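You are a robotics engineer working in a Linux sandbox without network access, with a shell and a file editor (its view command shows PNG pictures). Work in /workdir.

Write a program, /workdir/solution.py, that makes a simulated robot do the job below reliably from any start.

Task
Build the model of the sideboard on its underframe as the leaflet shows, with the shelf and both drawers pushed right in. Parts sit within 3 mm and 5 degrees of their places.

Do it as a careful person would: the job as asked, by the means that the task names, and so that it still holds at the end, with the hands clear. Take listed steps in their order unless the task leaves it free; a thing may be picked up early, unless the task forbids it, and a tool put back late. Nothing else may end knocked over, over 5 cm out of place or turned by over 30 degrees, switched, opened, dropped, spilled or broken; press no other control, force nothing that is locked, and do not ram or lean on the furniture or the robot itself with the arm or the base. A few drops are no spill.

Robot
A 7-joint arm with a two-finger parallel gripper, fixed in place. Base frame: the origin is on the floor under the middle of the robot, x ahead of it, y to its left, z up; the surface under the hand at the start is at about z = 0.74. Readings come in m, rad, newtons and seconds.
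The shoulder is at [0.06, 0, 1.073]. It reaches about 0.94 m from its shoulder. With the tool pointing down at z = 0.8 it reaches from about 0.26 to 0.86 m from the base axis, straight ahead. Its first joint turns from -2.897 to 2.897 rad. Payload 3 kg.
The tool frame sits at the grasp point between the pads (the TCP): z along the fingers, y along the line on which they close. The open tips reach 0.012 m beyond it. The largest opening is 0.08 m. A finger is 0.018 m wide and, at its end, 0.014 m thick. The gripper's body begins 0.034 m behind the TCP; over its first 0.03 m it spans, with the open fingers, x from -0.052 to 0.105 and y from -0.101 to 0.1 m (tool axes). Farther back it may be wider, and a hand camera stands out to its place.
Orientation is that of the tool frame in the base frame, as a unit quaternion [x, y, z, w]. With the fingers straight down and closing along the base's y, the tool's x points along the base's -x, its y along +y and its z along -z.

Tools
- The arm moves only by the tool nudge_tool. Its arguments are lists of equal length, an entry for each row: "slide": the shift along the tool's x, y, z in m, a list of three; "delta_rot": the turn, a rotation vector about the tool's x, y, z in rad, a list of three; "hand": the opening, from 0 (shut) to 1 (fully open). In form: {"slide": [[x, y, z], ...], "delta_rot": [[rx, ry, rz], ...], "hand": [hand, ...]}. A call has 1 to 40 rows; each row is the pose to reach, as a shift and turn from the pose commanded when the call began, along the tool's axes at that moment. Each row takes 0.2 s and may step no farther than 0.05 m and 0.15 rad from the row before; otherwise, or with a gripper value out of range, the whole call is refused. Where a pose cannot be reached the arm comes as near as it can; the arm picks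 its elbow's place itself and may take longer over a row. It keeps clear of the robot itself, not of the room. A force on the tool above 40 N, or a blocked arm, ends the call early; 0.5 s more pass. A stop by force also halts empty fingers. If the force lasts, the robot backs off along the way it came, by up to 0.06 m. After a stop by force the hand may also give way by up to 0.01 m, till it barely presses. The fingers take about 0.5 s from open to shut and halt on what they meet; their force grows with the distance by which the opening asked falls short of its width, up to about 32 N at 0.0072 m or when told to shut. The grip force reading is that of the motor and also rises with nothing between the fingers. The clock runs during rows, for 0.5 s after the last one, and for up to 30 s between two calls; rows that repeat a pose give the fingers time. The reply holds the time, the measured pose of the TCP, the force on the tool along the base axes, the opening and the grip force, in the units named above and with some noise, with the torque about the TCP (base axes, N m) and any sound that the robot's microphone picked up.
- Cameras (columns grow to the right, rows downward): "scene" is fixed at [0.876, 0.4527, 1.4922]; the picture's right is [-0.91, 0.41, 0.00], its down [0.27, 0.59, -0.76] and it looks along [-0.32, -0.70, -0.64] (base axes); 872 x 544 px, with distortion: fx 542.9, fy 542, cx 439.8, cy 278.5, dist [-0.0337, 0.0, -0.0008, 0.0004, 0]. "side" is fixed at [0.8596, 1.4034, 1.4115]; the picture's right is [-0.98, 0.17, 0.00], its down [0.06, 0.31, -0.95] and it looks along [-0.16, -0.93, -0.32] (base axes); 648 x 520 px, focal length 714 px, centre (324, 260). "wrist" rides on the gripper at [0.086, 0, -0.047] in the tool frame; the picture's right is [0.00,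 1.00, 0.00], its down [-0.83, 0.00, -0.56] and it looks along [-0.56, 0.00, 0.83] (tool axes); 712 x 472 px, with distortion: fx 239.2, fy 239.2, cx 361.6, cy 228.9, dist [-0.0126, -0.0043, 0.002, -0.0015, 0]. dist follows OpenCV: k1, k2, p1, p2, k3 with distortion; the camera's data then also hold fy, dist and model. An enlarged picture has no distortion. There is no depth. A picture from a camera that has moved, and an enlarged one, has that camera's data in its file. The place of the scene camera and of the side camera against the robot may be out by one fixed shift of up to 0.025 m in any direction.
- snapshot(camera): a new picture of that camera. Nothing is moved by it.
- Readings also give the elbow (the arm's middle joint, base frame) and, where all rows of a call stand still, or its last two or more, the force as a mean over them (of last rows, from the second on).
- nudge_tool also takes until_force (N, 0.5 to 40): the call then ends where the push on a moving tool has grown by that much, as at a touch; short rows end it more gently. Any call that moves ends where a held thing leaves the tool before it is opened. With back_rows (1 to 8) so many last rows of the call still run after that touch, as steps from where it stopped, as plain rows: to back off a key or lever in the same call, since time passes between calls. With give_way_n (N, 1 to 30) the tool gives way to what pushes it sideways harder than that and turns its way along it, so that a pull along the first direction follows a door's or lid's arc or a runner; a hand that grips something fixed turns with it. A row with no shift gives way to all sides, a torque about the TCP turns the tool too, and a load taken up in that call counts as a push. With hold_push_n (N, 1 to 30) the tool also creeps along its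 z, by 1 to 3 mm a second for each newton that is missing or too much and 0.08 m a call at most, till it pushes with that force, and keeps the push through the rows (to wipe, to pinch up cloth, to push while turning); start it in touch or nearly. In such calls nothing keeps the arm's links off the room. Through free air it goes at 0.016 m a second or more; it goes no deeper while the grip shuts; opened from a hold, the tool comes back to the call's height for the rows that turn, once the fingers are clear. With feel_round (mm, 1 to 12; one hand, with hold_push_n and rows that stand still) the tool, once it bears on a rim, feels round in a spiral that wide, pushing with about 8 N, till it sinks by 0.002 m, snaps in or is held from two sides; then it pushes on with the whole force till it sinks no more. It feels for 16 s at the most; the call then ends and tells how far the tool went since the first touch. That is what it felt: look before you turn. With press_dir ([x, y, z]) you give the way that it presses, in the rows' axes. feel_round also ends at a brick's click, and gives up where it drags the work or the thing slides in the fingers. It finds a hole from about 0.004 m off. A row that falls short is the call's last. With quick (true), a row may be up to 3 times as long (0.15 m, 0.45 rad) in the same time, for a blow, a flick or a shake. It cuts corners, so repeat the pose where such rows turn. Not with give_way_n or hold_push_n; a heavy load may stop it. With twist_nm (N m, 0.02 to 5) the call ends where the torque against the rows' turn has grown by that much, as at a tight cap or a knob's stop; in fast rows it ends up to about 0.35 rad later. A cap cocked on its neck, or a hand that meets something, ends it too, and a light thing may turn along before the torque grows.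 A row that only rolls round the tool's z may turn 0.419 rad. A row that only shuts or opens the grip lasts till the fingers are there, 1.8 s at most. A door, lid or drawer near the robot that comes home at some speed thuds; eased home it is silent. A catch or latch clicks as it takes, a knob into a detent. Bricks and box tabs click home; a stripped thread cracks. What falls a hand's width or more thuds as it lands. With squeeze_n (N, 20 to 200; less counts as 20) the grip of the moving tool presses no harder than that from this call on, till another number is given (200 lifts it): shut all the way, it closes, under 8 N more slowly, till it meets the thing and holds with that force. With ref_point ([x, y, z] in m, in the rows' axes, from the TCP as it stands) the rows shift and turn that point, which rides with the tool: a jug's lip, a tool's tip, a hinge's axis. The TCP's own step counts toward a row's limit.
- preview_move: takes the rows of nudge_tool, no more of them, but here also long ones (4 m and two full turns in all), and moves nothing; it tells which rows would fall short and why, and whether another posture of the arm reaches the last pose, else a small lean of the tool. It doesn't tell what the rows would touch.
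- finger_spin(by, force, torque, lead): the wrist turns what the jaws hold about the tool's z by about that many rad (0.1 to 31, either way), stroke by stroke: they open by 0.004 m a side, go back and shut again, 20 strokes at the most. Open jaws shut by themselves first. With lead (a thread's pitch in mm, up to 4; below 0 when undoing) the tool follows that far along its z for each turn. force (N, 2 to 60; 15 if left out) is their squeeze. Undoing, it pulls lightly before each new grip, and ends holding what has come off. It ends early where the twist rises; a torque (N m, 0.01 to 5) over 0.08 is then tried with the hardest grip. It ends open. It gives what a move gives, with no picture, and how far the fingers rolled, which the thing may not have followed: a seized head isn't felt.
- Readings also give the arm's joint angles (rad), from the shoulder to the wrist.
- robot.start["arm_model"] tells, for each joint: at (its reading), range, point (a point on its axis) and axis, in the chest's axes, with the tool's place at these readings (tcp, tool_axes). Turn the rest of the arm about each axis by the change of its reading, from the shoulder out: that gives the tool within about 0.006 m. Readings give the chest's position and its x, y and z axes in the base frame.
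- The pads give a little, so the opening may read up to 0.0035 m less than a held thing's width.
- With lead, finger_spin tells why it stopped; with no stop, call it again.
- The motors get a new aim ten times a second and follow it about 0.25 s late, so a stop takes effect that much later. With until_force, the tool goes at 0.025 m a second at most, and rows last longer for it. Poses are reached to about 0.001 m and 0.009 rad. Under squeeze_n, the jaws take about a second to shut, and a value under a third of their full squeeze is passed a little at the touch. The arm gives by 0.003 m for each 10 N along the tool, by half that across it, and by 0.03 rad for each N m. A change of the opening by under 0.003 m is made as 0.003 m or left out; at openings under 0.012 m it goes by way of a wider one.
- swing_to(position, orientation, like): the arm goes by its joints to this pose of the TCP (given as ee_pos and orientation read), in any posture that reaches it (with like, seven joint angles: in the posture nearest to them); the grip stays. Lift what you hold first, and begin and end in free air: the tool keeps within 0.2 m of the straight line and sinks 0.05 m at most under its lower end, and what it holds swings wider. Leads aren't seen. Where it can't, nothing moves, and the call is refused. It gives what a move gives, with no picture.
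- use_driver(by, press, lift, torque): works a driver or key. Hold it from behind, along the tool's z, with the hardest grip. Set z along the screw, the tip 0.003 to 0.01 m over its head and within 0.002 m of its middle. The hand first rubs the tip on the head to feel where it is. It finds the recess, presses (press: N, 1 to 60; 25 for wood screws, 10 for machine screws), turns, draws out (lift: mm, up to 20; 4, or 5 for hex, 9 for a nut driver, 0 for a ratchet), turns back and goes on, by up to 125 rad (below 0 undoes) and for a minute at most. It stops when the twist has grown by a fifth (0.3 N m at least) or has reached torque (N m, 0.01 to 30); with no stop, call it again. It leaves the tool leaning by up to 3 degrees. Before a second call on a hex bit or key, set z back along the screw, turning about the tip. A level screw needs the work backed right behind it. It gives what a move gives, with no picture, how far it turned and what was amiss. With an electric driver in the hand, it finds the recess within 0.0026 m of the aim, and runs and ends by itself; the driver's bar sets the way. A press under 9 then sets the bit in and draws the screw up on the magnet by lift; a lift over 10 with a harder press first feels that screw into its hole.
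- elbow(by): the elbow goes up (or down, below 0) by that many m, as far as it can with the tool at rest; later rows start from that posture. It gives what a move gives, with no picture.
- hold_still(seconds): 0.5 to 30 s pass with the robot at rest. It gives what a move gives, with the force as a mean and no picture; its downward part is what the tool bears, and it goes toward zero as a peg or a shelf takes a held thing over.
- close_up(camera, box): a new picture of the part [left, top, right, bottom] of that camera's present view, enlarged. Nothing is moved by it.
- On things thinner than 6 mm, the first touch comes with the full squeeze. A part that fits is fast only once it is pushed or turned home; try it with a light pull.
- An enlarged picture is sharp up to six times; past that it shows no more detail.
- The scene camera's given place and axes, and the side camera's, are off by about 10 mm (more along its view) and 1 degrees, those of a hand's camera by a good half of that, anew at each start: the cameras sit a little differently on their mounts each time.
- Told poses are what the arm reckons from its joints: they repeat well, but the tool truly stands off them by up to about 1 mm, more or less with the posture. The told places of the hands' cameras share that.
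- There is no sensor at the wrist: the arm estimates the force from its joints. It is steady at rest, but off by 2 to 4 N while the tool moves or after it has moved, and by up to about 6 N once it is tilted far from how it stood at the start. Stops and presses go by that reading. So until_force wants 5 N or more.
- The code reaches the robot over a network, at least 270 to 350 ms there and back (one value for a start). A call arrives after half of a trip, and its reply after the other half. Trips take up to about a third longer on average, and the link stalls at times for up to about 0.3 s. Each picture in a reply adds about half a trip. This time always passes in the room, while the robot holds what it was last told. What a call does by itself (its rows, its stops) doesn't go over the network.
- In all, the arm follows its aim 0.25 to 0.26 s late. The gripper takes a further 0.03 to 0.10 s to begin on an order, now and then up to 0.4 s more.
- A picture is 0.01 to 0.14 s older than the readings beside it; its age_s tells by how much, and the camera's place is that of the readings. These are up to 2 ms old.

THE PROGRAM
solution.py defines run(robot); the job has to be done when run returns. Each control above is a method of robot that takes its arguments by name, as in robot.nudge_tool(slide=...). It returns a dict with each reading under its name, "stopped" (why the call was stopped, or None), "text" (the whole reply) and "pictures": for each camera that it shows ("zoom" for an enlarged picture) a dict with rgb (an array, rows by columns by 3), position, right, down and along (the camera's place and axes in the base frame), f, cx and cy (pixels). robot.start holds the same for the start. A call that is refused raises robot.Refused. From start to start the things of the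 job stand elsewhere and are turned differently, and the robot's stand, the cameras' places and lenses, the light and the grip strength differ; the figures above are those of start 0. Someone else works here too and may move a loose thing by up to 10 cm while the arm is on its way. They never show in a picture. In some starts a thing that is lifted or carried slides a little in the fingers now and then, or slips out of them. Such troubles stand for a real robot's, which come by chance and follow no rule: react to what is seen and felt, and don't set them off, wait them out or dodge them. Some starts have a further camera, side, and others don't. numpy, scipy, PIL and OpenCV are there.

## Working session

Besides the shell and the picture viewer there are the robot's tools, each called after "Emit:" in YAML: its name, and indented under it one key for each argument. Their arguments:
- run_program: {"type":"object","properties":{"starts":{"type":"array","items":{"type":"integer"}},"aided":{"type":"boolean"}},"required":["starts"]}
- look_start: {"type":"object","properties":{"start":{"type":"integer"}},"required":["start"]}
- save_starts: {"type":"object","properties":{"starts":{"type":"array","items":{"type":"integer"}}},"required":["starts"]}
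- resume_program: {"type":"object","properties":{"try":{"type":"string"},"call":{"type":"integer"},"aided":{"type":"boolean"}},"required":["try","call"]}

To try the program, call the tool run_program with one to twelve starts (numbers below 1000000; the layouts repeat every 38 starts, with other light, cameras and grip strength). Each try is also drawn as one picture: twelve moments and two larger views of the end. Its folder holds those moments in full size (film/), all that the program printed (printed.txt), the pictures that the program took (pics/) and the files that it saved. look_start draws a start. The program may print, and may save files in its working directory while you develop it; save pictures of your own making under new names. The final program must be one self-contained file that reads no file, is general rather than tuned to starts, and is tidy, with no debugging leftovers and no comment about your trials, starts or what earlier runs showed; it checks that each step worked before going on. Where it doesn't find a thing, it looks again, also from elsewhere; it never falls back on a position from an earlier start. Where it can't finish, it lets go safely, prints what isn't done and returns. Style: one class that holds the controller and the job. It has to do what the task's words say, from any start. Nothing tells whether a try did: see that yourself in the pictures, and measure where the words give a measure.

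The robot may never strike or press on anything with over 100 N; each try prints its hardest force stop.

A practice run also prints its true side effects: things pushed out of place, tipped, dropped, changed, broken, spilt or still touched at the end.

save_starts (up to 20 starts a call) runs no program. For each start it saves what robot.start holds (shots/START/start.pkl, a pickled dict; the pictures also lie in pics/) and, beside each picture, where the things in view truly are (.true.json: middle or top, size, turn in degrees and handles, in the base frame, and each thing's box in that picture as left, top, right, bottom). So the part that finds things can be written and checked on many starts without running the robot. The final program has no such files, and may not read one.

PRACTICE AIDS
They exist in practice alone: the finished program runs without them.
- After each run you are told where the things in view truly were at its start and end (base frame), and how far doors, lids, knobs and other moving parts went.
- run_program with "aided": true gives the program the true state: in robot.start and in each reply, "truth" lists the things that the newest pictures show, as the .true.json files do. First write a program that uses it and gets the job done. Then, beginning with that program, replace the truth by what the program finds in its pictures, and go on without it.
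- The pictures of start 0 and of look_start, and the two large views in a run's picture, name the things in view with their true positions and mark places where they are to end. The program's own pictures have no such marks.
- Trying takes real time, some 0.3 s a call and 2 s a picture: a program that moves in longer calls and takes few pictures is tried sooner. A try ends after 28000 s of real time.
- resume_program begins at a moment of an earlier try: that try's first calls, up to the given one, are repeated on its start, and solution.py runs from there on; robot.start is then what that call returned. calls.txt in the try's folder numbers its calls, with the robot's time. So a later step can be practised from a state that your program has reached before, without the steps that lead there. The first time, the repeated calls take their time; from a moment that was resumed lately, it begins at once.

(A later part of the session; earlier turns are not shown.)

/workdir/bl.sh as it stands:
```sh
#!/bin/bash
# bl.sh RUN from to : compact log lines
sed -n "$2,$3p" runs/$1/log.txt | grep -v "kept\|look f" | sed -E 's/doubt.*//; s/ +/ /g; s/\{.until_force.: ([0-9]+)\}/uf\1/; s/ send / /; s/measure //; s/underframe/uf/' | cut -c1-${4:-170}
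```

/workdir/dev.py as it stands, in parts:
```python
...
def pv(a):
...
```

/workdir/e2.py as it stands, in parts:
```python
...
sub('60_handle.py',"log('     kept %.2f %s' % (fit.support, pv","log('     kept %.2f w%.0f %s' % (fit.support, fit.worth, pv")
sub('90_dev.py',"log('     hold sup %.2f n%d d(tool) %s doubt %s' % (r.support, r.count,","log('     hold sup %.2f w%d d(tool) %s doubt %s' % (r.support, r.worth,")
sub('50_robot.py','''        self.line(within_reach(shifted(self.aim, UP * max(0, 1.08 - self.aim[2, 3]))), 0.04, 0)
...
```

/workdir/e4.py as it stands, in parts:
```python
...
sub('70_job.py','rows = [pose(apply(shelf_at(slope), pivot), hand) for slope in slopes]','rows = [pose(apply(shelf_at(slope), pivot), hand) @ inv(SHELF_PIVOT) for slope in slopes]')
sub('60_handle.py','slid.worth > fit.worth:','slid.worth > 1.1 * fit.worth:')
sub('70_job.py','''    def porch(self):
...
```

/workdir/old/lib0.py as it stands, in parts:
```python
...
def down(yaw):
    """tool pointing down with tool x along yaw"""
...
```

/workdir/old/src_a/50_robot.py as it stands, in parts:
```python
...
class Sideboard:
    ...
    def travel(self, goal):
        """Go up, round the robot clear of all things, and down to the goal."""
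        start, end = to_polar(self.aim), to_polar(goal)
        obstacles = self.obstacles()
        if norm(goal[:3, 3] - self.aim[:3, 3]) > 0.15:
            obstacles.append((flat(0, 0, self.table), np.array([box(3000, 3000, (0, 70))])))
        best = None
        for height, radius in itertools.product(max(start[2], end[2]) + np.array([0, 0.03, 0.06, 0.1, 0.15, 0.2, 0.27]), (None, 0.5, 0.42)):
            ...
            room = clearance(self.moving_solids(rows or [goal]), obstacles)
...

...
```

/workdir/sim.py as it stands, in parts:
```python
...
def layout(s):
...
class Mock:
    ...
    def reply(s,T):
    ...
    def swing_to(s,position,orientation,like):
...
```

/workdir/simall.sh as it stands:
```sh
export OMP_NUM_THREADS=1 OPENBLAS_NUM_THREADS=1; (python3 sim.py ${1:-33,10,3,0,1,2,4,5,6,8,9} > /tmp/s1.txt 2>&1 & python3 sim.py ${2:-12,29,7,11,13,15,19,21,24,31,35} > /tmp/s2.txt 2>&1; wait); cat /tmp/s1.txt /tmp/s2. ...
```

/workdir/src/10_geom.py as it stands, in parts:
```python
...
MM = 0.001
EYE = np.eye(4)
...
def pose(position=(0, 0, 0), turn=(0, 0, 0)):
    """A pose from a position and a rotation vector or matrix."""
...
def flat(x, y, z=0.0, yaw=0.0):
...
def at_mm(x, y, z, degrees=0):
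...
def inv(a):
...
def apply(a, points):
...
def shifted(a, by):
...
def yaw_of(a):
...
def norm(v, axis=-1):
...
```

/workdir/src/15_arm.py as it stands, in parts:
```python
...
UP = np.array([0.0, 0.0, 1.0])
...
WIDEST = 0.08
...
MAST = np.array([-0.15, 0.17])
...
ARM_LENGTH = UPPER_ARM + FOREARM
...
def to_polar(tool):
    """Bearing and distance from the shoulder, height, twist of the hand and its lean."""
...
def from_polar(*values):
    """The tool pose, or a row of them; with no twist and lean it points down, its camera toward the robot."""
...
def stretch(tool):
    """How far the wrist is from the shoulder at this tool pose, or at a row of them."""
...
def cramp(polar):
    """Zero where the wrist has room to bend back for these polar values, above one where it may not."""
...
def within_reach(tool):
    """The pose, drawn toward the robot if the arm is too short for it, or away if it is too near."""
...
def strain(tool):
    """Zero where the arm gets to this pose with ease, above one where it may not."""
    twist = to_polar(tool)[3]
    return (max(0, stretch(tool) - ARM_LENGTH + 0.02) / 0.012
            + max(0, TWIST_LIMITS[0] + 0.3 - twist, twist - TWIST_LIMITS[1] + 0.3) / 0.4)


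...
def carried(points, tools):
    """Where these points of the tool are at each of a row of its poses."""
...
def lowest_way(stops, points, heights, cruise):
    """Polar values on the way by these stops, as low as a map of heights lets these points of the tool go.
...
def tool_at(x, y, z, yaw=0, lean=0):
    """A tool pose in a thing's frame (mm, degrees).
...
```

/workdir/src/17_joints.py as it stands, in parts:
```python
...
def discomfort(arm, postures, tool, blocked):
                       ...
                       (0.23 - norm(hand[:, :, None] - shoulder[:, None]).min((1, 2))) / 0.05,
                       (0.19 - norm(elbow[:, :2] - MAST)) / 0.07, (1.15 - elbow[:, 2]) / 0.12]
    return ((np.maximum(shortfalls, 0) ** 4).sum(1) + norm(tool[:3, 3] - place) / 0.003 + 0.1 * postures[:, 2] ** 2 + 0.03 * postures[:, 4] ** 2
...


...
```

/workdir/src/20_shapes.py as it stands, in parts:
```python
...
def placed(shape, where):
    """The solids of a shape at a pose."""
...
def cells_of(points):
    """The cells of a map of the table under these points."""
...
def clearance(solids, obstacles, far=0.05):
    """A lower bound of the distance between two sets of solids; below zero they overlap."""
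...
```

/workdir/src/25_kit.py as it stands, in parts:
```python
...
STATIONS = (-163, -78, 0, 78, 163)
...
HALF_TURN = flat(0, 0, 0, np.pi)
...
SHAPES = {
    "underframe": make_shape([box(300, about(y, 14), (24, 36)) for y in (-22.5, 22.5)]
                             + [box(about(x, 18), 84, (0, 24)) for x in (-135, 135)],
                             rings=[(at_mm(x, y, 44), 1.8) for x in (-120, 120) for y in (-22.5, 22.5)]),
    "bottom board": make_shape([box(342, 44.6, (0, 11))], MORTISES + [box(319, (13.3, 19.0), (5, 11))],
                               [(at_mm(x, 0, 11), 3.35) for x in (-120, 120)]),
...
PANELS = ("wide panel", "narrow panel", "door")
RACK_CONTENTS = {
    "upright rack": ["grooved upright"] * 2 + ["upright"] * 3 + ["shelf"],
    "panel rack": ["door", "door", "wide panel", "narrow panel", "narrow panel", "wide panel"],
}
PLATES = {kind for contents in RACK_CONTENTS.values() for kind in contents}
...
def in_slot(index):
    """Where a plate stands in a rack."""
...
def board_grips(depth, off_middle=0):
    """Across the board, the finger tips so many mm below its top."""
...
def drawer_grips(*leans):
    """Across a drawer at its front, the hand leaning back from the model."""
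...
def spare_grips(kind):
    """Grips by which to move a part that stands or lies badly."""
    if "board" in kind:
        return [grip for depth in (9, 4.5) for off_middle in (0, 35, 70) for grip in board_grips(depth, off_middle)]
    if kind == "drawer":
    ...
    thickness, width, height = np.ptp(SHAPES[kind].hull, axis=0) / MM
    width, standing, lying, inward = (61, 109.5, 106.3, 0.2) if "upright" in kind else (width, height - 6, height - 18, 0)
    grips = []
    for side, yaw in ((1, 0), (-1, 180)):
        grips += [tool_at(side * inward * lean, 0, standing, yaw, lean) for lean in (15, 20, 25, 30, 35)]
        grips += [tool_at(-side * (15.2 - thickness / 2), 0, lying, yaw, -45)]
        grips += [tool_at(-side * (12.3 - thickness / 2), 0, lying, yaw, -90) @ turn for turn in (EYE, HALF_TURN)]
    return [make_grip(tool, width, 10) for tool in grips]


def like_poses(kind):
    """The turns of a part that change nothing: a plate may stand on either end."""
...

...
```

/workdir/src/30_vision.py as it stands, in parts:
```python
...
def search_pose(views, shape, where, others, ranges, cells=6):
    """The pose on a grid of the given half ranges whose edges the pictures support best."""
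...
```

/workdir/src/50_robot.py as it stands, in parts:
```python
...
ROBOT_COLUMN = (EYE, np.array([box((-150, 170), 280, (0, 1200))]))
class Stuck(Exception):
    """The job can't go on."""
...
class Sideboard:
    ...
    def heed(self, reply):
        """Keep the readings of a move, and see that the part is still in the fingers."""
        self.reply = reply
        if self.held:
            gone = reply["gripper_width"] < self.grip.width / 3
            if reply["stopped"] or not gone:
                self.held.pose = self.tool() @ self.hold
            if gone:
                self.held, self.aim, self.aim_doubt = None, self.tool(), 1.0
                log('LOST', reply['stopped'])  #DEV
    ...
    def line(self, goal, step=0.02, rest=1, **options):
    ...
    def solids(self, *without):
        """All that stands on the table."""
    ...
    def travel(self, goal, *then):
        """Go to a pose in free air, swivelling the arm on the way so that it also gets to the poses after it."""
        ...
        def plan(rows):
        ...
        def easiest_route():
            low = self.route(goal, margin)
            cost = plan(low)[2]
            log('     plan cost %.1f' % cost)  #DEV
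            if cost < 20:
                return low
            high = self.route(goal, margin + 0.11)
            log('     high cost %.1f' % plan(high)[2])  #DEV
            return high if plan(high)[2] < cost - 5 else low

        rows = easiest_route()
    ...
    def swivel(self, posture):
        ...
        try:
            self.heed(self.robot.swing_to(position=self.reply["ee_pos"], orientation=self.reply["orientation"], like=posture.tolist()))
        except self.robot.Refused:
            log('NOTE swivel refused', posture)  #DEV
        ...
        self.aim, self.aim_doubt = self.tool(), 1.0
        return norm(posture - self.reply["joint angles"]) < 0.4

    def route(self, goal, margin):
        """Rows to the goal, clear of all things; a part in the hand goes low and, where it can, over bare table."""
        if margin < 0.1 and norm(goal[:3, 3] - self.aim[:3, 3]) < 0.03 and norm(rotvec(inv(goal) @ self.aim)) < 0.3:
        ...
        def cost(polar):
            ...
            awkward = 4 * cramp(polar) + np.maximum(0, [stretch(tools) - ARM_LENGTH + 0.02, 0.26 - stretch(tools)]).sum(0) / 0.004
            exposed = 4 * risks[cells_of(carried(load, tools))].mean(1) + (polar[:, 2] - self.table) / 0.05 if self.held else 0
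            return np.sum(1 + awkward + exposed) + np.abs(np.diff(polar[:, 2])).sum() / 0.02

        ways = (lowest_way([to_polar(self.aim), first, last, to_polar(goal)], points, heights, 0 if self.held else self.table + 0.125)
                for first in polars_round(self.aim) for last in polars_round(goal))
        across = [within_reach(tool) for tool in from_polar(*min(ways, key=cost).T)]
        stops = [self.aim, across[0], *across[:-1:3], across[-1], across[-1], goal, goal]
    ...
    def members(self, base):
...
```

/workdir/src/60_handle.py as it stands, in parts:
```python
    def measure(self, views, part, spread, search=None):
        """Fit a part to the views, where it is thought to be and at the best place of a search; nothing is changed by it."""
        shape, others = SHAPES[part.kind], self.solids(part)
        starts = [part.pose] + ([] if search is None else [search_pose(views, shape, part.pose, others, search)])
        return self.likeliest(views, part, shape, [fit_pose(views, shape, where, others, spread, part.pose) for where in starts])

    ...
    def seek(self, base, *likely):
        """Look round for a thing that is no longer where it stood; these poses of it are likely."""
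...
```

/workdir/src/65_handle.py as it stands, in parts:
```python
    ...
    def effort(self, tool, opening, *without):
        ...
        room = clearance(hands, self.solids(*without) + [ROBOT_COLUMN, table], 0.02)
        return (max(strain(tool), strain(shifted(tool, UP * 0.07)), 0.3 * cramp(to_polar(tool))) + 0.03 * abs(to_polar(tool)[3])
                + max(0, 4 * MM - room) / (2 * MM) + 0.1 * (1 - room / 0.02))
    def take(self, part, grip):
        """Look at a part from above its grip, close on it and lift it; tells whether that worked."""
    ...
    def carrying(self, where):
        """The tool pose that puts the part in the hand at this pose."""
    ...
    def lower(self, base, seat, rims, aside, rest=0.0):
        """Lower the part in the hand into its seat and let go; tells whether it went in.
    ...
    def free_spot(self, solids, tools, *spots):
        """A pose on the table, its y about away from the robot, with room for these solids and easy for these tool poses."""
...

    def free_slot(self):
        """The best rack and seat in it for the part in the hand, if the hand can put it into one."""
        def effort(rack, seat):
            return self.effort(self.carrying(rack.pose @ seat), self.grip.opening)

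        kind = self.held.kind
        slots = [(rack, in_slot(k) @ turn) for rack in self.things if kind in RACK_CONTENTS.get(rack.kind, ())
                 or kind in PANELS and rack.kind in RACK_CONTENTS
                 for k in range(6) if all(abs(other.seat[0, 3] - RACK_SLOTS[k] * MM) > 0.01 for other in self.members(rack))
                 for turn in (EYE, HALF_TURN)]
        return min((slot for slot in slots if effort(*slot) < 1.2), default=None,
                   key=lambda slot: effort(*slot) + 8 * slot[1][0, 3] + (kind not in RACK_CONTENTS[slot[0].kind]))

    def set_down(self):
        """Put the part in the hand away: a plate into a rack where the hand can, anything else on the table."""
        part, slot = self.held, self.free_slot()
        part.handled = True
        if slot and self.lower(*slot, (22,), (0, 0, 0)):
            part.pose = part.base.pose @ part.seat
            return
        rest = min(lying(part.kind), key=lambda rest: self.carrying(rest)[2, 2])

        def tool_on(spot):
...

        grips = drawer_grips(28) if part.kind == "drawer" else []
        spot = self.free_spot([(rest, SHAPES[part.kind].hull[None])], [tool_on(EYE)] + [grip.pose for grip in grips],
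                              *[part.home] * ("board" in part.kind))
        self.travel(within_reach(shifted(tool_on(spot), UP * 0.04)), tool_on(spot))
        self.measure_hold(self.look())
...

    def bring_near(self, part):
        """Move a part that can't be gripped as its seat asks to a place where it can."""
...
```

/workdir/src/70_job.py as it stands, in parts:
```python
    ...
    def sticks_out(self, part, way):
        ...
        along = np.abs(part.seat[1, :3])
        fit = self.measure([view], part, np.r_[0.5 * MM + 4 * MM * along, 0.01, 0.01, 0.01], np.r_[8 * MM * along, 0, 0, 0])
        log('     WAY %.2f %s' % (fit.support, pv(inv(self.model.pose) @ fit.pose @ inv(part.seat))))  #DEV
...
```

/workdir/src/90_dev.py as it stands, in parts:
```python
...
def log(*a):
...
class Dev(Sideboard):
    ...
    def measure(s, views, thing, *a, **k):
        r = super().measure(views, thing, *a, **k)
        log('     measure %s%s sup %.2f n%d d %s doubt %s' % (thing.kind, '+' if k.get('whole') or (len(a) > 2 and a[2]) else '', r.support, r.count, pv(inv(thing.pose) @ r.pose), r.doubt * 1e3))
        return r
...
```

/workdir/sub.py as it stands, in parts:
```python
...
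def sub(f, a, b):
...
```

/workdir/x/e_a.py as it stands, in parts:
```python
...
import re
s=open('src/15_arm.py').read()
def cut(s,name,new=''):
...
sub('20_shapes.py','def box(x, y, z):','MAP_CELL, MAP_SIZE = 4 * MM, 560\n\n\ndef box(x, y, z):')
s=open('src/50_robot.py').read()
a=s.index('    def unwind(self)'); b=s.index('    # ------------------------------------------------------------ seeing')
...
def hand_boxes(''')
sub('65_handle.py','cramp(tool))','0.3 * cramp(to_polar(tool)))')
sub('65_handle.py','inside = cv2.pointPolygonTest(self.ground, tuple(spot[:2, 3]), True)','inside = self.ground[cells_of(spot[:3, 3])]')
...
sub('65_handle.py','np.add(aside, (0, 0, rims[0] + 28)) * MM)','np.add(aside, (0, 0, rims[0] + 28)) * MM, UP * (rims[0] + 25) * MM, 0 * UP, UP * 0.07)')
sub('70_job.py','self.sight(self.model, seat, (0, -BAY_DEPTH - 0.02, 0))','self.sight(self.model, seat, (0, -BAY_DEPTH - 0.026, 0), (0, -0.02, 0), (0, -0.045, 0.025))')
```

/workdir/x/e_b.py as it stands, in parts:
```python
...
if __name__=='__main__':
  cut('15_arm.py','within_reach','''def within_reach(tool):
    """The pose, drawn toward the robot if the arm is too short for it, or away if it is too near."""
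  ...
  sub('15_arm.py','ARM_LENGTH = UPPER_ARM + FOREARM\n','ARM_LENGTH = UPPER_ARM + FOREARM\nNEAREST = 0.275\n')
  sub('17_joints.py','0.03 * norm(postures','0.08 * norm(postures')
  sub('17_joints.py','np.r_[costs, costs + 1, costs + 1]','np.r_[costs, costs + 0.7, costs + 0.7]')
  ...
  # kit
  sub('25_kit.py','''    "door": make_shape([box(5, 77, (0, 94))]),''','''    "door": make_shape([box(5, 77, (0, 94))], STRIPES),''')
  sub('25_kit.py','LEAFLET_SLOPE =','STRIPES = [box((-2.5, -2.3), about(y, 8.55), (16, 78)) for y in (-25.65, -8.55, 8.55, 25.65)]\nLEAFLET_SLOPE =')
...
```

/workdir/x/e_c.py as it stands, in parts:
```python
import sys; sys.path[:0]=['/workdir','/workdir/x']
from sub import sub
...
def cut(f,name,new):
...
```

```bash
cd /workdir; cat > x/e_d.py <<'EOF'
import sys; sys.path[:0]=['/workdir','/workdir/x']
from e_c import sub, cut
# D
sub('17_joints.py', "(0.19 - norm(elbow[:, :2] - MAST)) / 0.07, (1.15 - elbow[:, 2]) / 0.12]", "(0.19 - norm(elbow[:, :2] - MAST)) / 0.07, (1.15 - elbow[:, 2]) / 0.12, (np.abs(postures[:, 4]) - 1.1) / 0.4]")
sub('50_robot.py', '''            low = self.route(goal, margin)
            cost = plan(low)[2]
            log('     plan cost %.1f' % cost)  #DEV
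            if cost < 20:
                return low
            high = self.route(goal, margin + 0.11)
            log('     high cost %.1f' % plan(high)[2])  #DEV
            return high if plan(high)[2] < cost - 5 else low
''', '''            tried = []
            for higher, inward, toll, fair in ((0, 0, 0, 20), (0.11, 0, 5, 300), (0.11, 0.18, 100, 0)):
                rows = self.route(goal, margin + higher, inward)
                tried.append((plan(rows)[2] + toll, rows))
                log('     plan cost %.1f' % tried[-1][0], higher, inward)  #DEV
                if tried[-1][0] < fair:
                    break
            return min(tried, key=lambda route: route[0])[1]
''')
sub('50_robot.py', '''        try:
            self.heed(self.robot.swing_to(''', '''        way = norm(posture - self.reply["joint angles"])
        try:
            self.heed(self.robot.swing_to(''')
sub('50_robot.py', '''return norm(posture - self.reply["joint angles"]) < 0.4''', '''return norm(posture - self.reply["joint angles"]) < min(0.4, 0.1 + 0.5 * way)''')
sub('50_robot.py', '''    def route(self, goal, margin):
        """Rows to the goal, clear of all things; a part in the hand goes low and, where it can, over bare table."""''',
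'''    def route(self, goal, margin, inward):
        """Rows to the goal, clear of all things; a part in the hand goes low and, where it can, over bare table in front."""''')
sub('50_robot.py', '''            exposed = 4 * risks[cells_of(carried(load, tools))].mean(1) + (polar[:, 2] - self.table) / 0.05 if self.held else 0
            return np.sum(1 + awkward + exposed) + np.abs(np.diff(polar[:, 2])).sum() / 0.02
''', '''            if self.held:
                spots = carried(load, tools)
                behind = np.clip(apply(inv(self.model.pose), spots)[..., 1] / 0.06, 0, 3)
                awkward += 4 * (risks[cells_of(spots)] + behind).mean(1) + (polar[:, 2] - self.table) / 0.05
            return np.sum(1 + awkward) + np.abs(np.diff(polar[:, 2])).sum() / 0.02
''')
sub('50_robot.py', '''        ways = (lowest_way([to_polar(self.aim), first, last, to_polar(goal)], points, heights, 0 if self.held else self.table + 0.125)
                for first in polars_round(self.aim) for last in polars_round(goal))
''', '''        start, end = to_polar(self.aim), to_polar(goal)
        firsts = [np.r_[start[0], max(start[1] - inward, 0.36), start[2:4], 0, 0]] if inward else polars_round(self.aim, 0.13, *[0.22] * bool(self.held))
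        ways = (lowest_way([start, first, last, end], points, heights, 0 if self.held else self.table + 0.125)
                for first in firsts for last in polars_round(goal, 0.13))
''')
cut('src/15_arm.py', 'polars_round', '''
def polars_round(tool, *radii):
    """The polar values of a tool pose, and of places on rings round it."""
    own = to_polar(tool)
    return [own] + [np.r_[to_polar(shifted(tool, radius * flat(0, 0, 0, yaw_of(tool) + angle)[:3, 0]))[:2], own[2:]]
                    for radius in radii for angle in np.arange(8) * np.pi / 4]
''')
# E
sub('15_arm.py', "    return (max(0, stretch(tool) - ARM_LENGTH + 0.02) / 0.012\n", "    return (max(0, stretch(tool) - ARM_LENGTH + 0.02) / 0.012 + max(0, 0.235 - stretch(tool)) / 0.02\n")
sub('65_handle.py', "return (max(strain(tool), strain(shifted(tool, UP * 0.07)), 0.3", "return (max(strain(tool), strain(within_reach(shifted(tool, UP * 0.07))), 0.3")
sub('25_kit.py', "for off_middle in (0, 35, 70) for", "for off_middle in (0, 35, 70, 105) for")
# sticks_out
sub('60_handle.py', '''    def measure(self, views, part, spread, search=None):
        """Fit a part to the views, where it is thought to be and at the best place of a search; nothing is changed by it."""
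        shape, others = SHAPES[part.kind], self.solids(part)
        starts = [part.pose] + ([] if search is None else [search_pose(views, shape, part.pose, others, search)])
''', '''    def measure(self, views, part, spread, search=None, *also):
        """Fit a part to the views, where it is thought to be, at these poses and at the best place of a search; nothing is changed by it."""
        shape, others = SHAPES[part.kind], self.solids(part)
        starts = [part.pose, *also] + ([] if search is None else [search_pose(views, shape, part.pose, others, search)])
''')
sub('70_job.py', "np.r_[8 * MM * along, 0, 0, 0])", "np.r_[8 * MM * along, 0, 0, 0],\n                           *[self.model.pose @ part.seat] * (0 < way < 0.012))")
sub('90_dev.py', "'+' if k.get('whole') or (len(a) > 2 and a[2]) else ''", "''")
EOF
python3 x/e_d.py; cat dev.py | head -60; cat x/plan.py
```

```text
import pickle,sys,glob,time,json
exec(compile(''.join(open(f).read() for f in sorted(glob.glob('/workdir/src/[0-8]*.py'))),'src','exec'))
log=print
from mont import mont
from truth import truth
np.set_printoptions(suppress=True,precision=2,linewidth=200)
def surveys():
    return {int(f.split('start')[1].split('/')[0]):f for f in sorted(glob.glob('runs/00[89]*/survey.pkl'))}
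def middle(s):
    sc=pickle.load(open(f'shots/{s%38}/start.pkl','rb'))['pictures']['scene']; q=sc['position']+sc['along']*(0.74-sc['position'][2])/sc['along'][2]
    return from_polar(np.arctan2(q[1],q[0]-.06),0.45,0)[:3,3]
def draw(v,items,scale=1,col=(0,255,0)):
    im=cv2.resize(v.image[...,::-1].clip(0,255).astype(np.uint8),None,fx=scale,fy=scale,interpolation=cv2.INTER_CUBIC)
    for sh,w,oth in items:
        for u in project(v,apply(w,sh.points[visible_edges(v,sh,w,oth)])):
            cv2.circle(im,tuple((((u+0.5)*scale-0.5)*16).astype(int)),12,col,-1,cv2.LINE_AA,4)
    return im
def load_pics(run):
    out=[]
    for f in sorted(glob.glob(f'runs/{run}/pics/*.json')):
        if 'true' in f: continue
        d=json.load(open(f)); d['file']=f[:-5]+'.png'; out.append(d)
    return out
def get_pic(d):
    p={k:(np.array(v) if isinstance(v,list) else v) for k,v in d.items()}; p['rgb']=cv2.imread(d['file'])[...,::-1]; return p
def job_at(f):
    j=Sideboard.__new__(Sideboard); vars(j).update(pickle.load(open(f,'rb'))); return j
def pv(a):
    return '[%s | %s]' % (' '.join('%.2f' % v for v in a[:3, 3] * 1e3), ' '.join('%.1f' % v for v in rotvec(a) * 1e3))
def view_at(run,n,j,opening):
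    f=glob.glob(f'runs/{run}/pics/{n:03d}_*.json'); f=[x for x in f if 'true' not in x and ('wrist' in x or 'zoom' in x)][0]
    d=json.load(open(f)); d['file']=f[:-5]+'.png'
    return make_view(get_pic(d),opening,j.correction)
def ck_of(run,label):
    n=[int(l.split()[1]) for l in open(f'runs/{run}/log.txt') if l.startswith('CK') and label+' real' in l][-1]
    return job_at(f'runs/{run}/ck{n:04d}.pkl')
exec(open('sim.py').read().split("if __name__")[0])
def plan_im(j,extra=(),size=560,S=520,things=None):
    im=np.full((size*3//4,size,3),255,np.uint8); M=inv(j.model.pose)
    def px(P):
        Q=apply(M,P); return np.int32(np.c_[size/2+Q[:,0]*S,size*.36-Q[:,1]*S])
    for r in (.3,.7,.8):
        a=np.linspace(-3,3,200); cv2.polylines(im,[px(np.c_[.06+r*np.cos(a),r*np.sin(a),0*a])],False,(230,200,200),1)
    for t in (things or j.things):
        for at,b in placed(SHAPES[t.kind],t.pose):
            for lo,hi in b:
                P=apply(at,np.array(list(itertools.product(*np.array([lo,hi]).T)))); cv2.polylines(im,[cv2.convexHull(px(P))],True,(0,0,255) if t.kind=='drawer' else (90,90,90),1)
    for P,col in extra: cv2.polylines(im,[px(np.array(P))],False,col,1)
    cv2.circle(im,tuple(px(SHOULDER[None])[0]),5,(0,0,0),-1)
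    return im
if __name__=='__main__':
    ims=[]
    for n in map(int,sys.argv[1].split(',')):
        j0=layout(n); import copy; T=copy.deepcopy(j0.things); j=simulate(n); ex=[]
        for step in range(18):
            P=[apply(h[1],SHAPES[h[0]].hull.mean(0)) for d,_,h in j.robot.trace if d==step and h]
            if P: ex.append((P,(0,160,0) if step<2 or step in(13,14) else (255,0,0) if step<13 else (200,0,200)))
        im=plan_im(j,ex,things=T); cv2.putText(im,str(n),(10,30),0,1,(0,0,0)); ims.append(im)
    while len(ims)%3: ims.append(0*ims[0])
    cv2.imwrite('/tmp/m.png',np.vstack([np.hstack(ims[k:k+3]) for k in range(0,len(ims),3)]))
```

```bash
cd /workdir; cat > x/e_g.py <<'EOF'
import sys; sys.path[:0]=['/workdir','/workdir/x']
from e_c import sub, cut
sub('25_kit.py', '''    width, standing, lying, inward = (61, 109.5, 106.3, 0.2) if "upright" in kind else (width, height - 6, height - 18, 0)
''', '''    width, standing, places, inward = (61, 109.5, [106.3], 0.2) if "upright" in kind else (width, height - 6, [height - 18, height / 2], 0)
''')
sub('25_kit.py', '''        grips += [tool_at(-side * (15.2 - thickness / 2), 0, lying, yaw, -45)]
        grips += [tool_at(-side * (12.3 - thickness / 2), 0, lying, yaw, -90) @ turn for turn in (EYE, HALF_TURN)]
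''', '''        grips += [tool_at(-side * (lift - thickness / 2), 0, place - deeper, yaw, -lean) @ turn for place in places
                  for lean, lift, deeper, turn in ((45, 15.2, 0, EYE), (90, 12.3, 0, EYE), (90, 12.3, 0, HALF_TURN), (125, 15.3, 3.5, HALF_TURN))]
''')
sub('25_kit.py', '''def like_poses(kind):''', '''def next_grip(kind):
    """The tool pose by which a part is best taken again from where it is laid down."""
    return tool_at(0, -45, 15, -90, 45) if kind in PLATES else (drawer_grips(28) if kind == "drawer" else board_grips(9))[0].pose


def upper_face(kind, where):
    """Points on the face of a part that looks up."""
    hull, face = SHAPES[kind].hull, np.eye(3)[np.abs(where[2, :3]).argmax()]
    shares = np.array(list(itertools.product((-0.3, 0, 0.3), repeat=3))) * (1 - face) + 0.5 * np.sign(where[2, :3]) * face
    return apply(where, hull.mean(0) + np.unique(shares, axis=0) * np.ptp(hull, axis=0))


def like_poses(kind):''')
sub('65_handle.py', '''        grips = drawer_grips(28) if part.kind == "drawer" else []
        spot = self.free_spot([(rest, SHAPES[part.kind].hull[None])], [tool_on(EYE)] + [grip.pose for grip in grips],
                              *[part.home] * ("board" in part.kind))
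''', '''        spot = self.free_spot([(rest, SHAPES[part.kind].hull[None])], [tool_on(EYE), next_grip(part.kind)], *[part.home] * ("board" in part.kind))
''')
cut('src/65_handle.py', 'free_slot', '''
    def free_slot(self):
        """The best place to stand the part in the hand: a rack's slot or, for an upright, a free mortise of the model."""
        def effort(base, seat):
            return self.effort(self.carrying(base.pose @ seat), self.grip.opening)

        kind = self.held.kind
        slots = [(rack, in_slot(k)) for rack in self.things for k in range(6)
                 if kind in RACK_CONTENTS.get(rack.kind, ()) or kind in PANELS and rack.kind in RACK_CONTENTS]
        slots += [(self.model, at_mm(x, 0, 36.5)) for x in STATIONS if "upright" in kind]
        slots = [(base, seat @ turn) for base, seat in slots for turn in (EYE, HALF_TURN)
                 if all(norm((other.seat - seat)[:3, 3]) > 0.01 for other in self.members(base))]
        return min((slot for slot in slots if effort(*slot) < 1.2), default=None,
                   key=lambda slot: effort(*slot) + (3 if slot[0] is self.model else 8 * slot[1][0, 3] + (kind not in RACK_CONTENTS[slot[0].kind])))
''')
sub('65_handle.py', '''        if slot and self.lower(*slot, (22,), (0, 0, 0)):
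            part.pose = part.base.pose @ part.seat
            return
''', '''        if slot and self.lower(*slot, (10.5 if slot[0] is self.model else 22,), (0, 0, 0)):
            part.pose, part.base = part.base.pose @ part.seat, None if part.base is self.model else part.base
            return
''')
cut('src/65_handle.py', 'bring_near', '''
    def spare_grip(self, part, where):
        """The best grip by which to move a part that is at this pose: its effort, the like pose that it counts from, and the grip."""
        options = [(self.effort(where @ turn @ grip.pose, grip.opening, part), where @ turn, grip) for turn in like_poses(part.kind)
                   for grip in spare_grips(part.kind) if (where @ turn @ grip.pose)[2, 2] < -0.5]
        return min(options, default=(np.inf, where, None),
                   key=lambda option: option[0] + 0.5 * option[2].pose[2, 2] - 4 * option[2].pose[2, 3] + 0.2 * (option[2].width < 0.01))

    def drag(self, part):
        """Draw a part that can't be gripped to where it can, under the tips of the shut fingers."""
        def room(way):
            return clearance(placed(SHAPES[part.kind], shifted(part.pose, way)), others, 0.002)

        def trouble(tool, way):
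            tip = apply(tool, (0, 0, 0.012))
            return max(self.effort(shifted(tool, way * share), 0, part) for share in (0, 1)) + 5 * norm(tip - middle) + 20 * (tip[2] - middle[2])

        others, middle = self.solids(part) + [ROBOT_COLUMN], apply(part.pose, SHAPES[part.kind].hull.mean(0))
        ways = [flat(0, 0, 0, angle)[:3, 0] * length for angle in np.arange(12) * np.pi / 6 for length in (0.03, 0.07, 0.12)]
        ways = [way for way in ways if min(room(way * share) for share in np.linspace(0.2, 1, 5)) > room(0) - 2 * MM
                and self.ground[cells_of(middle + way)] > min(0, self.ground[cells_of(middle)])]
        ways.sort(key=lambda way: self.spare_grip(part, shifted(part.pose, way))[0] + 3 * norm(way))
        tools = [from_polar(*to_polar(pose(tip + 2 * MM * UP))[:3], twist, 0, lean) @ at_mm(0, 0, -12 - 12 * abs(lean))
                 for tip in upper_face(part.kind, part.pose) for twist in np.arange(-3, 7) * np.pi / 6 for lean in (0, -0.45)]
        tools = sorted(tools, key=lambda tool: trouble(tool, 0))[:12]
        for way in ways:
            tool = min(tools, key=lambda tool: trouble(tool, way))
            if trouble(tool, way) < 2.2:
                break
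        else:
            raise Stuck(f"the hand has no room to take the {part.kind}")
        log('NOTE drag', way, to_polar(tool), 'trouble %.2f' % trouble(tool, way), 'then %.2f' % self.spare_grip(part, shifted(part.pose, way))[0])  #DEV
        self.opening = 0
        self.travel(within_reach(shifted(tool, UP * 0.07)), tool, shifted(tool, way))
        self.line(shifted(tool, UP * 0.012))
        self.line(shifted(tool, UP * -0.012), 3 * MM, free=False, until_force=6)
        self.line(shifted(self.aim, way), 8 * MM, free=False, hold_push_n=7)
        self.aim, self.aim_doubt, part.pose = self.tool(), 1.0, shifted(part.pose, way)
        self.line(within_reach(shifted(self.aim, UP * 0.07)), 0.015)
        self.opening = WIDEST
        self.seek(part)

    def bring_near(self, part):
        """Move a part that can't be gripped as its seat asks to a place where it can."""
        effort, part.pose, grip = self.spare_grip(part, part.pose)
        log('NOTE near effort %.2f' % effort, grip and pv(grip.pose), grip and to_polar(part.pose @ grip.pose))  #DEV
        if effort > (2 if part.base else 1.5):
            self.drag(part)
        elif self.take(part, grip):
            self.set_down()
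''')
EOF
python3 x/e_g.py; cat > /tmp/t.py <<'EOF'
exec(open('dev.py').read())
for run,n in (('030_start14',100),('030_start23',171),('030_start29',250)):
    print(run); print(os.popen(f"grep -n 'NOTE\\|LOST\\|^CK.*lost' runs/{run}/log.txt | tail -5").read()) if 'os' in dir() else None
EOF
for r in 030_start14 030_start23 030_start29; do grep -n 'NOTE\|LOST\|^CK.*lost' runs/$r/log.txt | tail -5; done; bash simall.sh 33,7,14,23 29,10,3,16
```

```text
188:LOST stopped in row 11: the held thing left the tool; the commanded pose is now the measured one
189:CK 100 lost real 436
201:NOTE seek upright 0.90 [408.05 833.12 743.28 | 1236.5 1191.1 -1236.2]
203:NOTE near effort 3.81 [-8.80 0.00 106.30 | 2221.4 0.0 2221.4] [ 1.13  0.8   0.75  0.41 -0.   -0.  ]
321:LOST stopped in row 7: the held thing left the tool; the commanded pose is now the measured one
322:CK 171 lost real 639
334:NOTE seek wide panel 0.77 [419.06 555.89 759.79 | -1772.2 1119.9 2206.0]
336:NOTE near effort 2.23 [-9.80 0.00 76.00 | 0.0 1570.8 0.0] [1.11 0.67 0.77 1.42 0.13 0.48]
461:LOST stopped in row 18: the held thing left the tool; the commanded pose is now the measured one
462:CK 250 lost real 930
474:NOTE seek door 0.96 [707.04 64.39 742.74 | 1264.5 1172.2 -1265.7]
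476:NOTE near effort 16.45 [-9.80 0.00 76.00 | 2221.4 0.0 2221.4] [-0.02  0.64  0.75  1.51 -0.    0.  ]
Traceback (most recent call last):
  File "/workdir/sim.py", line 93, in <module>
    for n in (map(int,sys.argv[1].split(,)) if len(sys.argv)>1 else range(38)): simulate(n,[int(a) for a in sys.argv[2:]])
                                                                                  ~~~~~~~~^^^^^^^^^^^^^^^^^^^^^^^^^^^^^^^^^^
  File "/workdir/sim.py", line 89, in simulate
    with contextlib.redirect_stdout(io.StringIO() if quiet else sys.stdout) as out: j.build()
                                                                                    ~~~~~~~^^
  File "src", line 1796, in build
  File "src", line 1582, in fit_board
  File "src", line 1546, in mount
  File "/workdir/sim.py", line 76, in bring_near
    s.near.append(part.kind); return super().bring_near(part)
                                     ~~~~~~~~~~~~~~~~~~^^^^^^
  File "src", line 1518, in bring_near
  File "src", line 1511, in drag
  File "src", line 1207, in seek
AttributeError: Mock object has no attribute n
29 rows 2144 swivels 51 t 48 [drawer, drawer]  15:bar@T>sight=.140 15:bar@slide_in=.145 15:bar@gets_to=.167 15:lim q4@T>push_home=-.036 15:bar@T>push_home=.169 15:lim q4@push_home=.041 15:lim q4@T>view_model=.040 16:lim q4@T>sight=-.167 16:mast@T>sight=.100 16:bar@T>sight=.139 16:lim q6@T>sight=-.151 16:lim q6@slide_in=-.139 16:lim q6@gets_to=-.089 16:lim q6@let_go=.026 16:lim q4@let_go=.001 16:lim q4@T>push_home=-.007 16:lim q6@T>push_home=-.297 16:lim q6@push_home=-.277 16:lim q6@T>view_model=-.081 16:lim q4@T>view_model=-.060 17:room@T>take=.006 17:lim q4@T>sight=-.080 17:bar@T>sight=.154
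10 done 17 rows 2144 swivels 80 t 60 [top board, drawer, drawer] Stopped: the arm doesnt get to where it has to be. Not done: upper dr 15:lim q4@T>sight=.002 15:lim q4@slide_in=.016 15:bar@T>push_home=.154 16:lim q6@take=-.023 16:lim q4@T>sight=-.095 16:bar@T>sight=.156 16:reach@T>sight=-.002 16:lim q6@T>sight=-.106 16:lim q6@slide_in=-.094 16:lim q6@gets_to=-.047 16:lim q6@T>push_home=-.249 16:lim q6@push_home=-.228 16:lim q6@T>view_model=-.046 16:lim q4@T>view_model=.005
3 rows 2164 swivels 40 t 38 [drawer, drawer]  15:room@T>level_shelf=.000 15:HAND@level_shelf=.000 15:bar@T>push_home=.169 15:reach@T>view_model=-.048 16:lim q4@T>sight=-.011 16:bar@T>sight=.154 16:lim q6@T>sight=-.070 16:lim q6@slide_in=-.060 16:lim q6@gets_to=-.018 16:lim q6@T>push_home=-.150 16:lim q6@push_home=-.134 16:lim q6@T>view_model=.026
16 rows 2060 swivels 24 t 33 [drawer]  16:lim q6@T>sight=.019 16:lim q6@slide_in=.029 16:lim q6@T>push_home=-.105 16:lim q6@push_home=-.087 17:room@T>set_down=.006
```

```bash
cd /workdir; sed -i 's|, (np.abs(postures\[:, 4\]) - 1.1) / 0.4\]|]|' src/17_joints.py; cat > /tmp/t.py <<'EOF'
exec(open('sim.py').read().split("if __name__")[0])
j=layout(33)
for t in j.things:
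    if 'board' in t.kind:
        print(t.kind, to_polar(t.pose)[:2], [(round(j.effort(t.pose@g.pose,g.opening,t),2), round(float(stretch(t.pose@g.pose)),3),round(float(stretch(shifted(t.pose@g.pose,UP*.07))),3)) for g in board_grips(9)])
        print('   ',[(round(j.effort(t.pose@g.pose,g.opening,t),2), round(float(stretch(t.pose@g.pose)),3)) for g in spare_grips(t.kind)][:14])
EOF
python3 /tmp/t.py;  bash simall.sh 29,10 3,7
```

```text
bottom board [-0.82  0.45] [(np.float64(0.09), 0.378, 0.364), (np.float64(0.14), 0.378, 0.364)]
    [(np.float64(0.09), 0.378), (np.float64(0.14), 0.378), (np.float64(0.09), 0.403), (np.float64(0.09), 0.355), (np.float64(0.14), 0.403), (np.float64(0.14), 0.355), (np.float64(0.1), 0.333), (np.float64(0.09), 0.429), (np.float64(0.14), 0.333), (np.float64(0.14), 0.429), (np.float64(0.09), 0.456), (np.float64(0.1), 0.313), (np.float64(0.14), 0.456), (np.float64(0.14), 0.313)]
bottom board [0.17 0.32] [(np.float64(0.15), 0.256, 0.234), (np.float64(0.16), 0.256, 0.234)]
    [(np.float64(0.15), 0.256), (np.float64(0.16), 0.256), (np.float64(0.11), 0.261), (np.float64(0.26), 0.254), (np.float64(0.18), 0.261), (np.float64(0.26), 0.254), (np.float64(0.17), 0.256), (np.float64(0.11), 0.27), (np.float64(0.16), 0.256), (np.float64(0.44), 0.27), (np.float64(0.1), 0.282), (np.float64(0.13), 0.261), (np.float64(0.68), 0.282), (np.float64(0.11), 0.261)]
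top board [0.31 0.23] [(np.float64(2.82), 0.185, 0.153), (np.float64(2.62), 0.185, 0.153)]
    [(np.float64(2.82), 0.185), (np.float64(2.62), 0.185), (np.float64(2.9), 0.179), (np.float64(2.81), 0.194), (np.float64(2.89), 0.179), (np.float64(2.26), 0.194), (np.float64(3.13), 0.208), (np.float64(2.96), 0.178), (np.float64(2.26), 0.208), (np.float64(2.96), 0.178), (np.float64(2.81), 0.181), (np.float64(3.07), 0.224), (np.float64(2.82), 0.181), (np.float64(1.93), 0.224)]
top board [-0.98  0.39] [(np.float64(0.15), 0.327, 0.31), (np.float64(0.09), 0.327, 0.31)]
    [(np.float64(0.15), 0.327), (np.float64(0.09), 0.327), (np.float64(0.15), 0.299), (np.float64(0.15), 0.356), (np.float64(0.09), 0.299), (np.float64(0.09), 0.356), (np.float64(0.15), 0.386), (np.float64(0.15), 0.272), (np.float64(0.08), 0.386), (np.float64(0.09), 0.272), (np.float64(0.73), 0.246), (np.float64(0.15), 0.417), (np.float64(0.68), 0.246), (np.float64(0.08), 0.417)]
29 rows 2134 swivels 27 t 41 [drawer, drawer]  15:bar@T>view_model=.169 16:bar@T>sight=.145 16:bar@slide_in=.149 16:bar@gets_to=.166 16:bar@T>push_home=.154 16:bar@T>view_model=.169 17:room@T>take=.006 17:bar@T>sight=.150 17:bar@slide_in=.154 17:bar@gets_to=.169 17:bar@T>push_home=.160 17:bar@push_home=.168 17:bar@T>view_model=.169
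10 rows 2215 swivels 37 t 51 [top board, drawer, drawer]  16:lim q5@T>sight=-.002
3 rows 2155 swivels 41 t 45 [drawer, drawer]  15:room@T>level_shelf=.000 15:HAND@level_shelf=.000 16:reach@T>view_model=-.016
7 rows 2128 swivels 39 t 41 [drawer]  15:bar@T>sight=.162 16:lim q4@T>sight=.045 17:room@T>take=.007 17:lim q4@T>sight=.039
```

```bash
cd /workdir; n=$(grep -n "CK.*done 1[34] " runs/030_start33/log.txt); echo "$n"; a=$(grep -n "CK.*done 14 " runs/030_start33/log.txt | cut -d: -f1); [ -z "$a" ] && a=$(grep -n "CK.*done 13 " runs/030_start33/log.txt | cut -d: -f1); ./bl.sh 030_start33 $a $((a+36)) 210
```

```text
630:CK 360 done 13 real 1275
CK 360 done 13 real 1275
STEP 13 back top board
MOUNT top board effort 0.11 polar [0.38 0.24 0.75 1.23 0. 0. ]
 plan cost 0.1
 361 t761 n17 err [0.01 -0.02 0.13 | -2.3 1.7 0.2] F[0.11, 1.39, 0.58] q-0.3,-0.0,-0.1,2.3,-0.0,0.8,-0.2 w14.0 
 locate uf sup 0.83 n1909 d [-1.01 -0.18 0.10 | 1.7 4.2 0.9]
 wide panel sup 0.90 n71 d [0.31 -0.21 -0.27 | -1.4 -1.8 -0.8] 
 narrow panel sup 0.67 n94 d [0.07 -0.59 0.35 | -2.8 -2.2 0.4] 
 narrow panel sup 0.97 n72 d [0.12 -0.01 -0.22 | 0.6 -0.4 2.5] 
 wide panel sup 0.94 n71 d [0.12 0.16 -0.35 | 0.2 1.2 0.7] 
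NOTE panels 0.5/0.90 0.7/0.67 0.3/0.97 0.5/0.94
 plan cost 101.6
 high cost 107.8
 363 t767 n10 err [0.04 -0.55 0.24 | -5.7 -1.5 0.1] F[1.0, 0.7, 0.1] q-0.1,-0.1,0.1,2.6,0.0,0.6,-0.9 w52.2 
 swivel [ 0.35 -0.08 -0.28 2.6 -0.04 0.61 -0.87] [ 0.34 -0.07 -0.28 2.6 -0.05 0.61 -0.86] [0.17 -0.27 0.03 | 4.3 3.6 1.6] 
 365 t770 n2 err [-0.74 0.02 0.04 | -4.0 1.3 3.0] F[0.4, 1.4, 1.3] q0.4,-0.1,-0.2,2.7,-0.0,0.5,-1.0 w52.2 
 swivel [ 0.82 -0.08 -0.66 2.67 -0.1 0.54 -0.99] [ 0.77 -0.08 -0.61 2.67 -0.1 0.55 -0.99] [-0.16 0.49 -0.02 | -1.6 1.0 0.1] 
 swivel [ 1.17 -0.13 -1.03 2.66 -0.21 0.56 -0.91] [ 1.15 -0.12 -1.01 2.66 -0.2 0.56 -0.92] [0.28 -0.10 0.40 | 0.5 2.8 0.0] 
 swivel [ 1.33 -0.17 -1.2 2.66 -0.31 0.57 -0.84] [ 1.28 -0.15 -1.14 2.66 -0.27 0.56 -0.87] [-0.13 -0.06 -0.00 | -0.0 -0.0 1.2] 
 swivel [ 1.49 -0.29 -1.39 2.64 -0.51 0.62 -0.69] [ 1.46 -0.26 -1.36 2.65 -0.47 0.61 -0.73] [0.13 0.38 -0.30 | 0.0 0.0 -1.2] 
 swivel [ 1.57 -0.47 -1.49 2.62 -0.76 0.72 -0.53] [ 1.56 -0.43 -1.48 2.62 -0.71 0.7 -0.55] [-0.06 0.13 0.10 | 0.0 0.0 0.0] 
 swivel [ 1.61 -0.67 -1.53 2.59 -0.96 0.86 -0.39] [ 1.6 -0.62 -1.52 2.6 -0.92 0.83 -0.41] [-0.35 0.23 0.30 | 0.0 0.0 0.0] 
 swivel [ 1.62 -0.81 -1.53 2.58 -1.08 0.98 -0.32] [ 1.62 -0.75 -1.53 2.58 -1.03 0.93 -0.34] [0.09 -0.35 -0.10 | -0.5 -2.8 1.2] 
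 swivel [ 1.65 -1.15 -1.52 2.55 -1.28 1.25 -0.21] [ 1.65 -1.13 -1.52 2.55 -1.27 1.24 -0.21] [0.25 -0.19 -0.40 | -1.2 1.6 1.6] 
 374 t787 n10 err [8.71 1.52 11.40 | 0.9 -5.6 -7.7] F[0.6, 1.0, 0.4] q1.3,-0.3,-1.2,3.0,-0.9,0.3,-0.6 w52.2 MISS
 {'out of reach, approached as far as the arm can': "row 7 (row 7: the arm would meet the robot's body; short by 0.01 m and 0.0 rad)"}
 plan cost 135.2
 high cost 167.2
NOTE swivel refused [ 1.46 -0.48 -1.44 2.98 -1.17 0.52 -0.46]
NOTE swivel refused [ 1.46 -0.48 -1.44 2.98 -1.17 0.52 -0.46]
NOTE swivel refused [ 1.46 -0.48 -1.44 2.98 -1.17 0.52 -0.46]
 swivel [ 0.97 -0.2 -0.79 3.06 -0.57 0.26 -0.85] [ 1.22 -0.25 -1.1 3.03 -0.8 0.32 -0.69] [0.51 -0.18 0.10 | -2.8 -0.0 1.4] 
 swivel [ 0.91 -0.19 -0.7 3.06 -0.5 0.25 -0.9 ] [ 1.22 -0.25 -1.11 3.03 -0.8 0.32 -0.69] [-0.30 -0.01 -0.10 | 0.0 0.0 0.0] 
 377 t792 n2 err [5.71 0.62 6.90 | 0.9 -2.8 -9.1] F[-0.9, 1.1, 0.6] q1.3,-0.2,-1.2,3.0,-0.9,0.3,-0.7 w52.2 
 {'out of reach, approached as far as the arm can': "row 1 (row 1: the arm would meet the robot's body; short by 0.009 m and 0.0 rad)"}
```

```bash
cd /workdir; cat > /tmp/t.py <<'EOF'
exec(open('sim.py').read().split("if __name__")[0])
j=layout(33)
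t=[t for t in j.things if t.kind=='top board'][0]
for g in spare_grips(t.kind)[:14]:
    T=t.pose@g.pose; p=to_polar(T)
    print(p, 'strain %.2f %.2f cramp %.2f'%(strain(T),strain(within_reach(shifted(T,UP*.07))),cramp(p)), 'hover stretch %.3f'%stretch(within_reach(shifted(T,UP*.07))), 'eff %.2f'%j.effort(T,g.opening,t))
for r in (.24,.26,.275,.29,.31):
    print(r,[round(float(stretch(from_polar(0,r,z))),3) for z in (.754,.8,.83,.87,.95,1.05)],[round(float(cramp(np.array([0,r,z,0,0,0]))),2) for z in (.754,.8,.83,.87,.95,1.05)])
EOF
python3 /tmp/t.py; grep -n "NEAREST" old/src_030/*.py | head
```

```text
[ 0.31  0.23  0.75 -1.84  0.    0.  ] strain 2.69 2.34 cramp 0.00 hover stretch 0.192 eff 2.82
[0.31 0.23 0.75 1.3  0.   0.  ] strain 2.50 2.15 cramp 0.00 hover stretch 0.192 eff 2.62
[ 0.16  0.23  0.75 -1.7   0.    0.  ] strain 2.78 2.15 cramp 0.00 hover stretch 0.192 eff 2.90
[ 0.45  0.25  0.75 -1.98  0.    0.  ] strain 2.56 2.68 cramp 0.00 hover stretch 0.192 eff 2.81
[0.16 0.23 0.75 1.45 0.   0.  ] strain 2.78 2.15 cramp 0.00 hover stretch 0.192 eff 2.89
[0.45 0.25 0.75 1.16 0.   0.  ] strain 2.03 2.15 cramp 0.00 hover stretch 0.192 eff 2.26
[ 0.57  0.26  0.75 -2.1   0.    0.  ] strain 2.21 2.99 cramp 0.00 hover stretch 0.192 eff 3.13
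[ 0.01  0.23  0.75 -1.54  0.    0.  ] strain 2.84 2.15 cramp 0.00 hover stretch 0.192 eff 2.96
[0.57 0.26 0.75 1.04 0.   0.  ] strain 1.37 2.15 cramp 0.00 hover stretch 0.192 eff 2.26
[0.01 0.23 0.75 1.6  0.   0.  ] strain 2.84 2.15 cramp 0.00 hover stretch 0.192 eff 2.96
[-0.15  0.23  0.75 -1.39  0.    0.  ] strain 2.70 2.15 cramp 0.00 hover stretch 0.192 eff 2.81
[ 0.68  0.28  0.75 -2.21  0.    0.  ] strain 1.65 2.94 cramp 0.00 hover stretch 0.198 eff 3.07
[-0.15  0.23  0.75  1.75  0.    0.  ] strain 2.70 2.15 cramp 0.00 hover stretch 0.192 eff 2.82
[0.68 0.28 0.75 0.93 0.   0.  ] strain 0.55 1.83 cramp 0.00 hover stretch 0.198 eff 1.93
0.24 [0.189, 0.166, 0.156, 0.152, 0.174, 0.239] [0.0, 0.0, 0.0, 0.0, 0.0, 0.0]
0.26 [0.205, 0.184, 0.176, 0.172, 0.191, 0.252] [0.0, 0.0, 0.0, 0.0, 0.0, 0.0]
0.275 [0.218, 0.198, 0.19, 0.187, 0.205, 0.262] [0.0, 0.0, 0.0, 0.0, 0.0, 0.0]
0.29 [0.231, 0.213, 0.205, 0.202, 0.219, 0.273] [0.0, 0.0, 0.0, 0.0, 0.0, 0.0]
0.31 [0.249, 0.232, 0.225, 0.222, 0.237, 0.288] [0.0, 0.0, 0.0, 0.0, 0.0, 0.0]
old/src_030/15_arm.py:15:NEAREST = 0.275
old/src_030/15_arm.py:60:    return shifted(tool, outward / norm(outward) * (max(0, NEAREST - norm(outward)) - 1.1 * max(0, stretch(tool) - ARM_LENGTH + 0.006)))
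```

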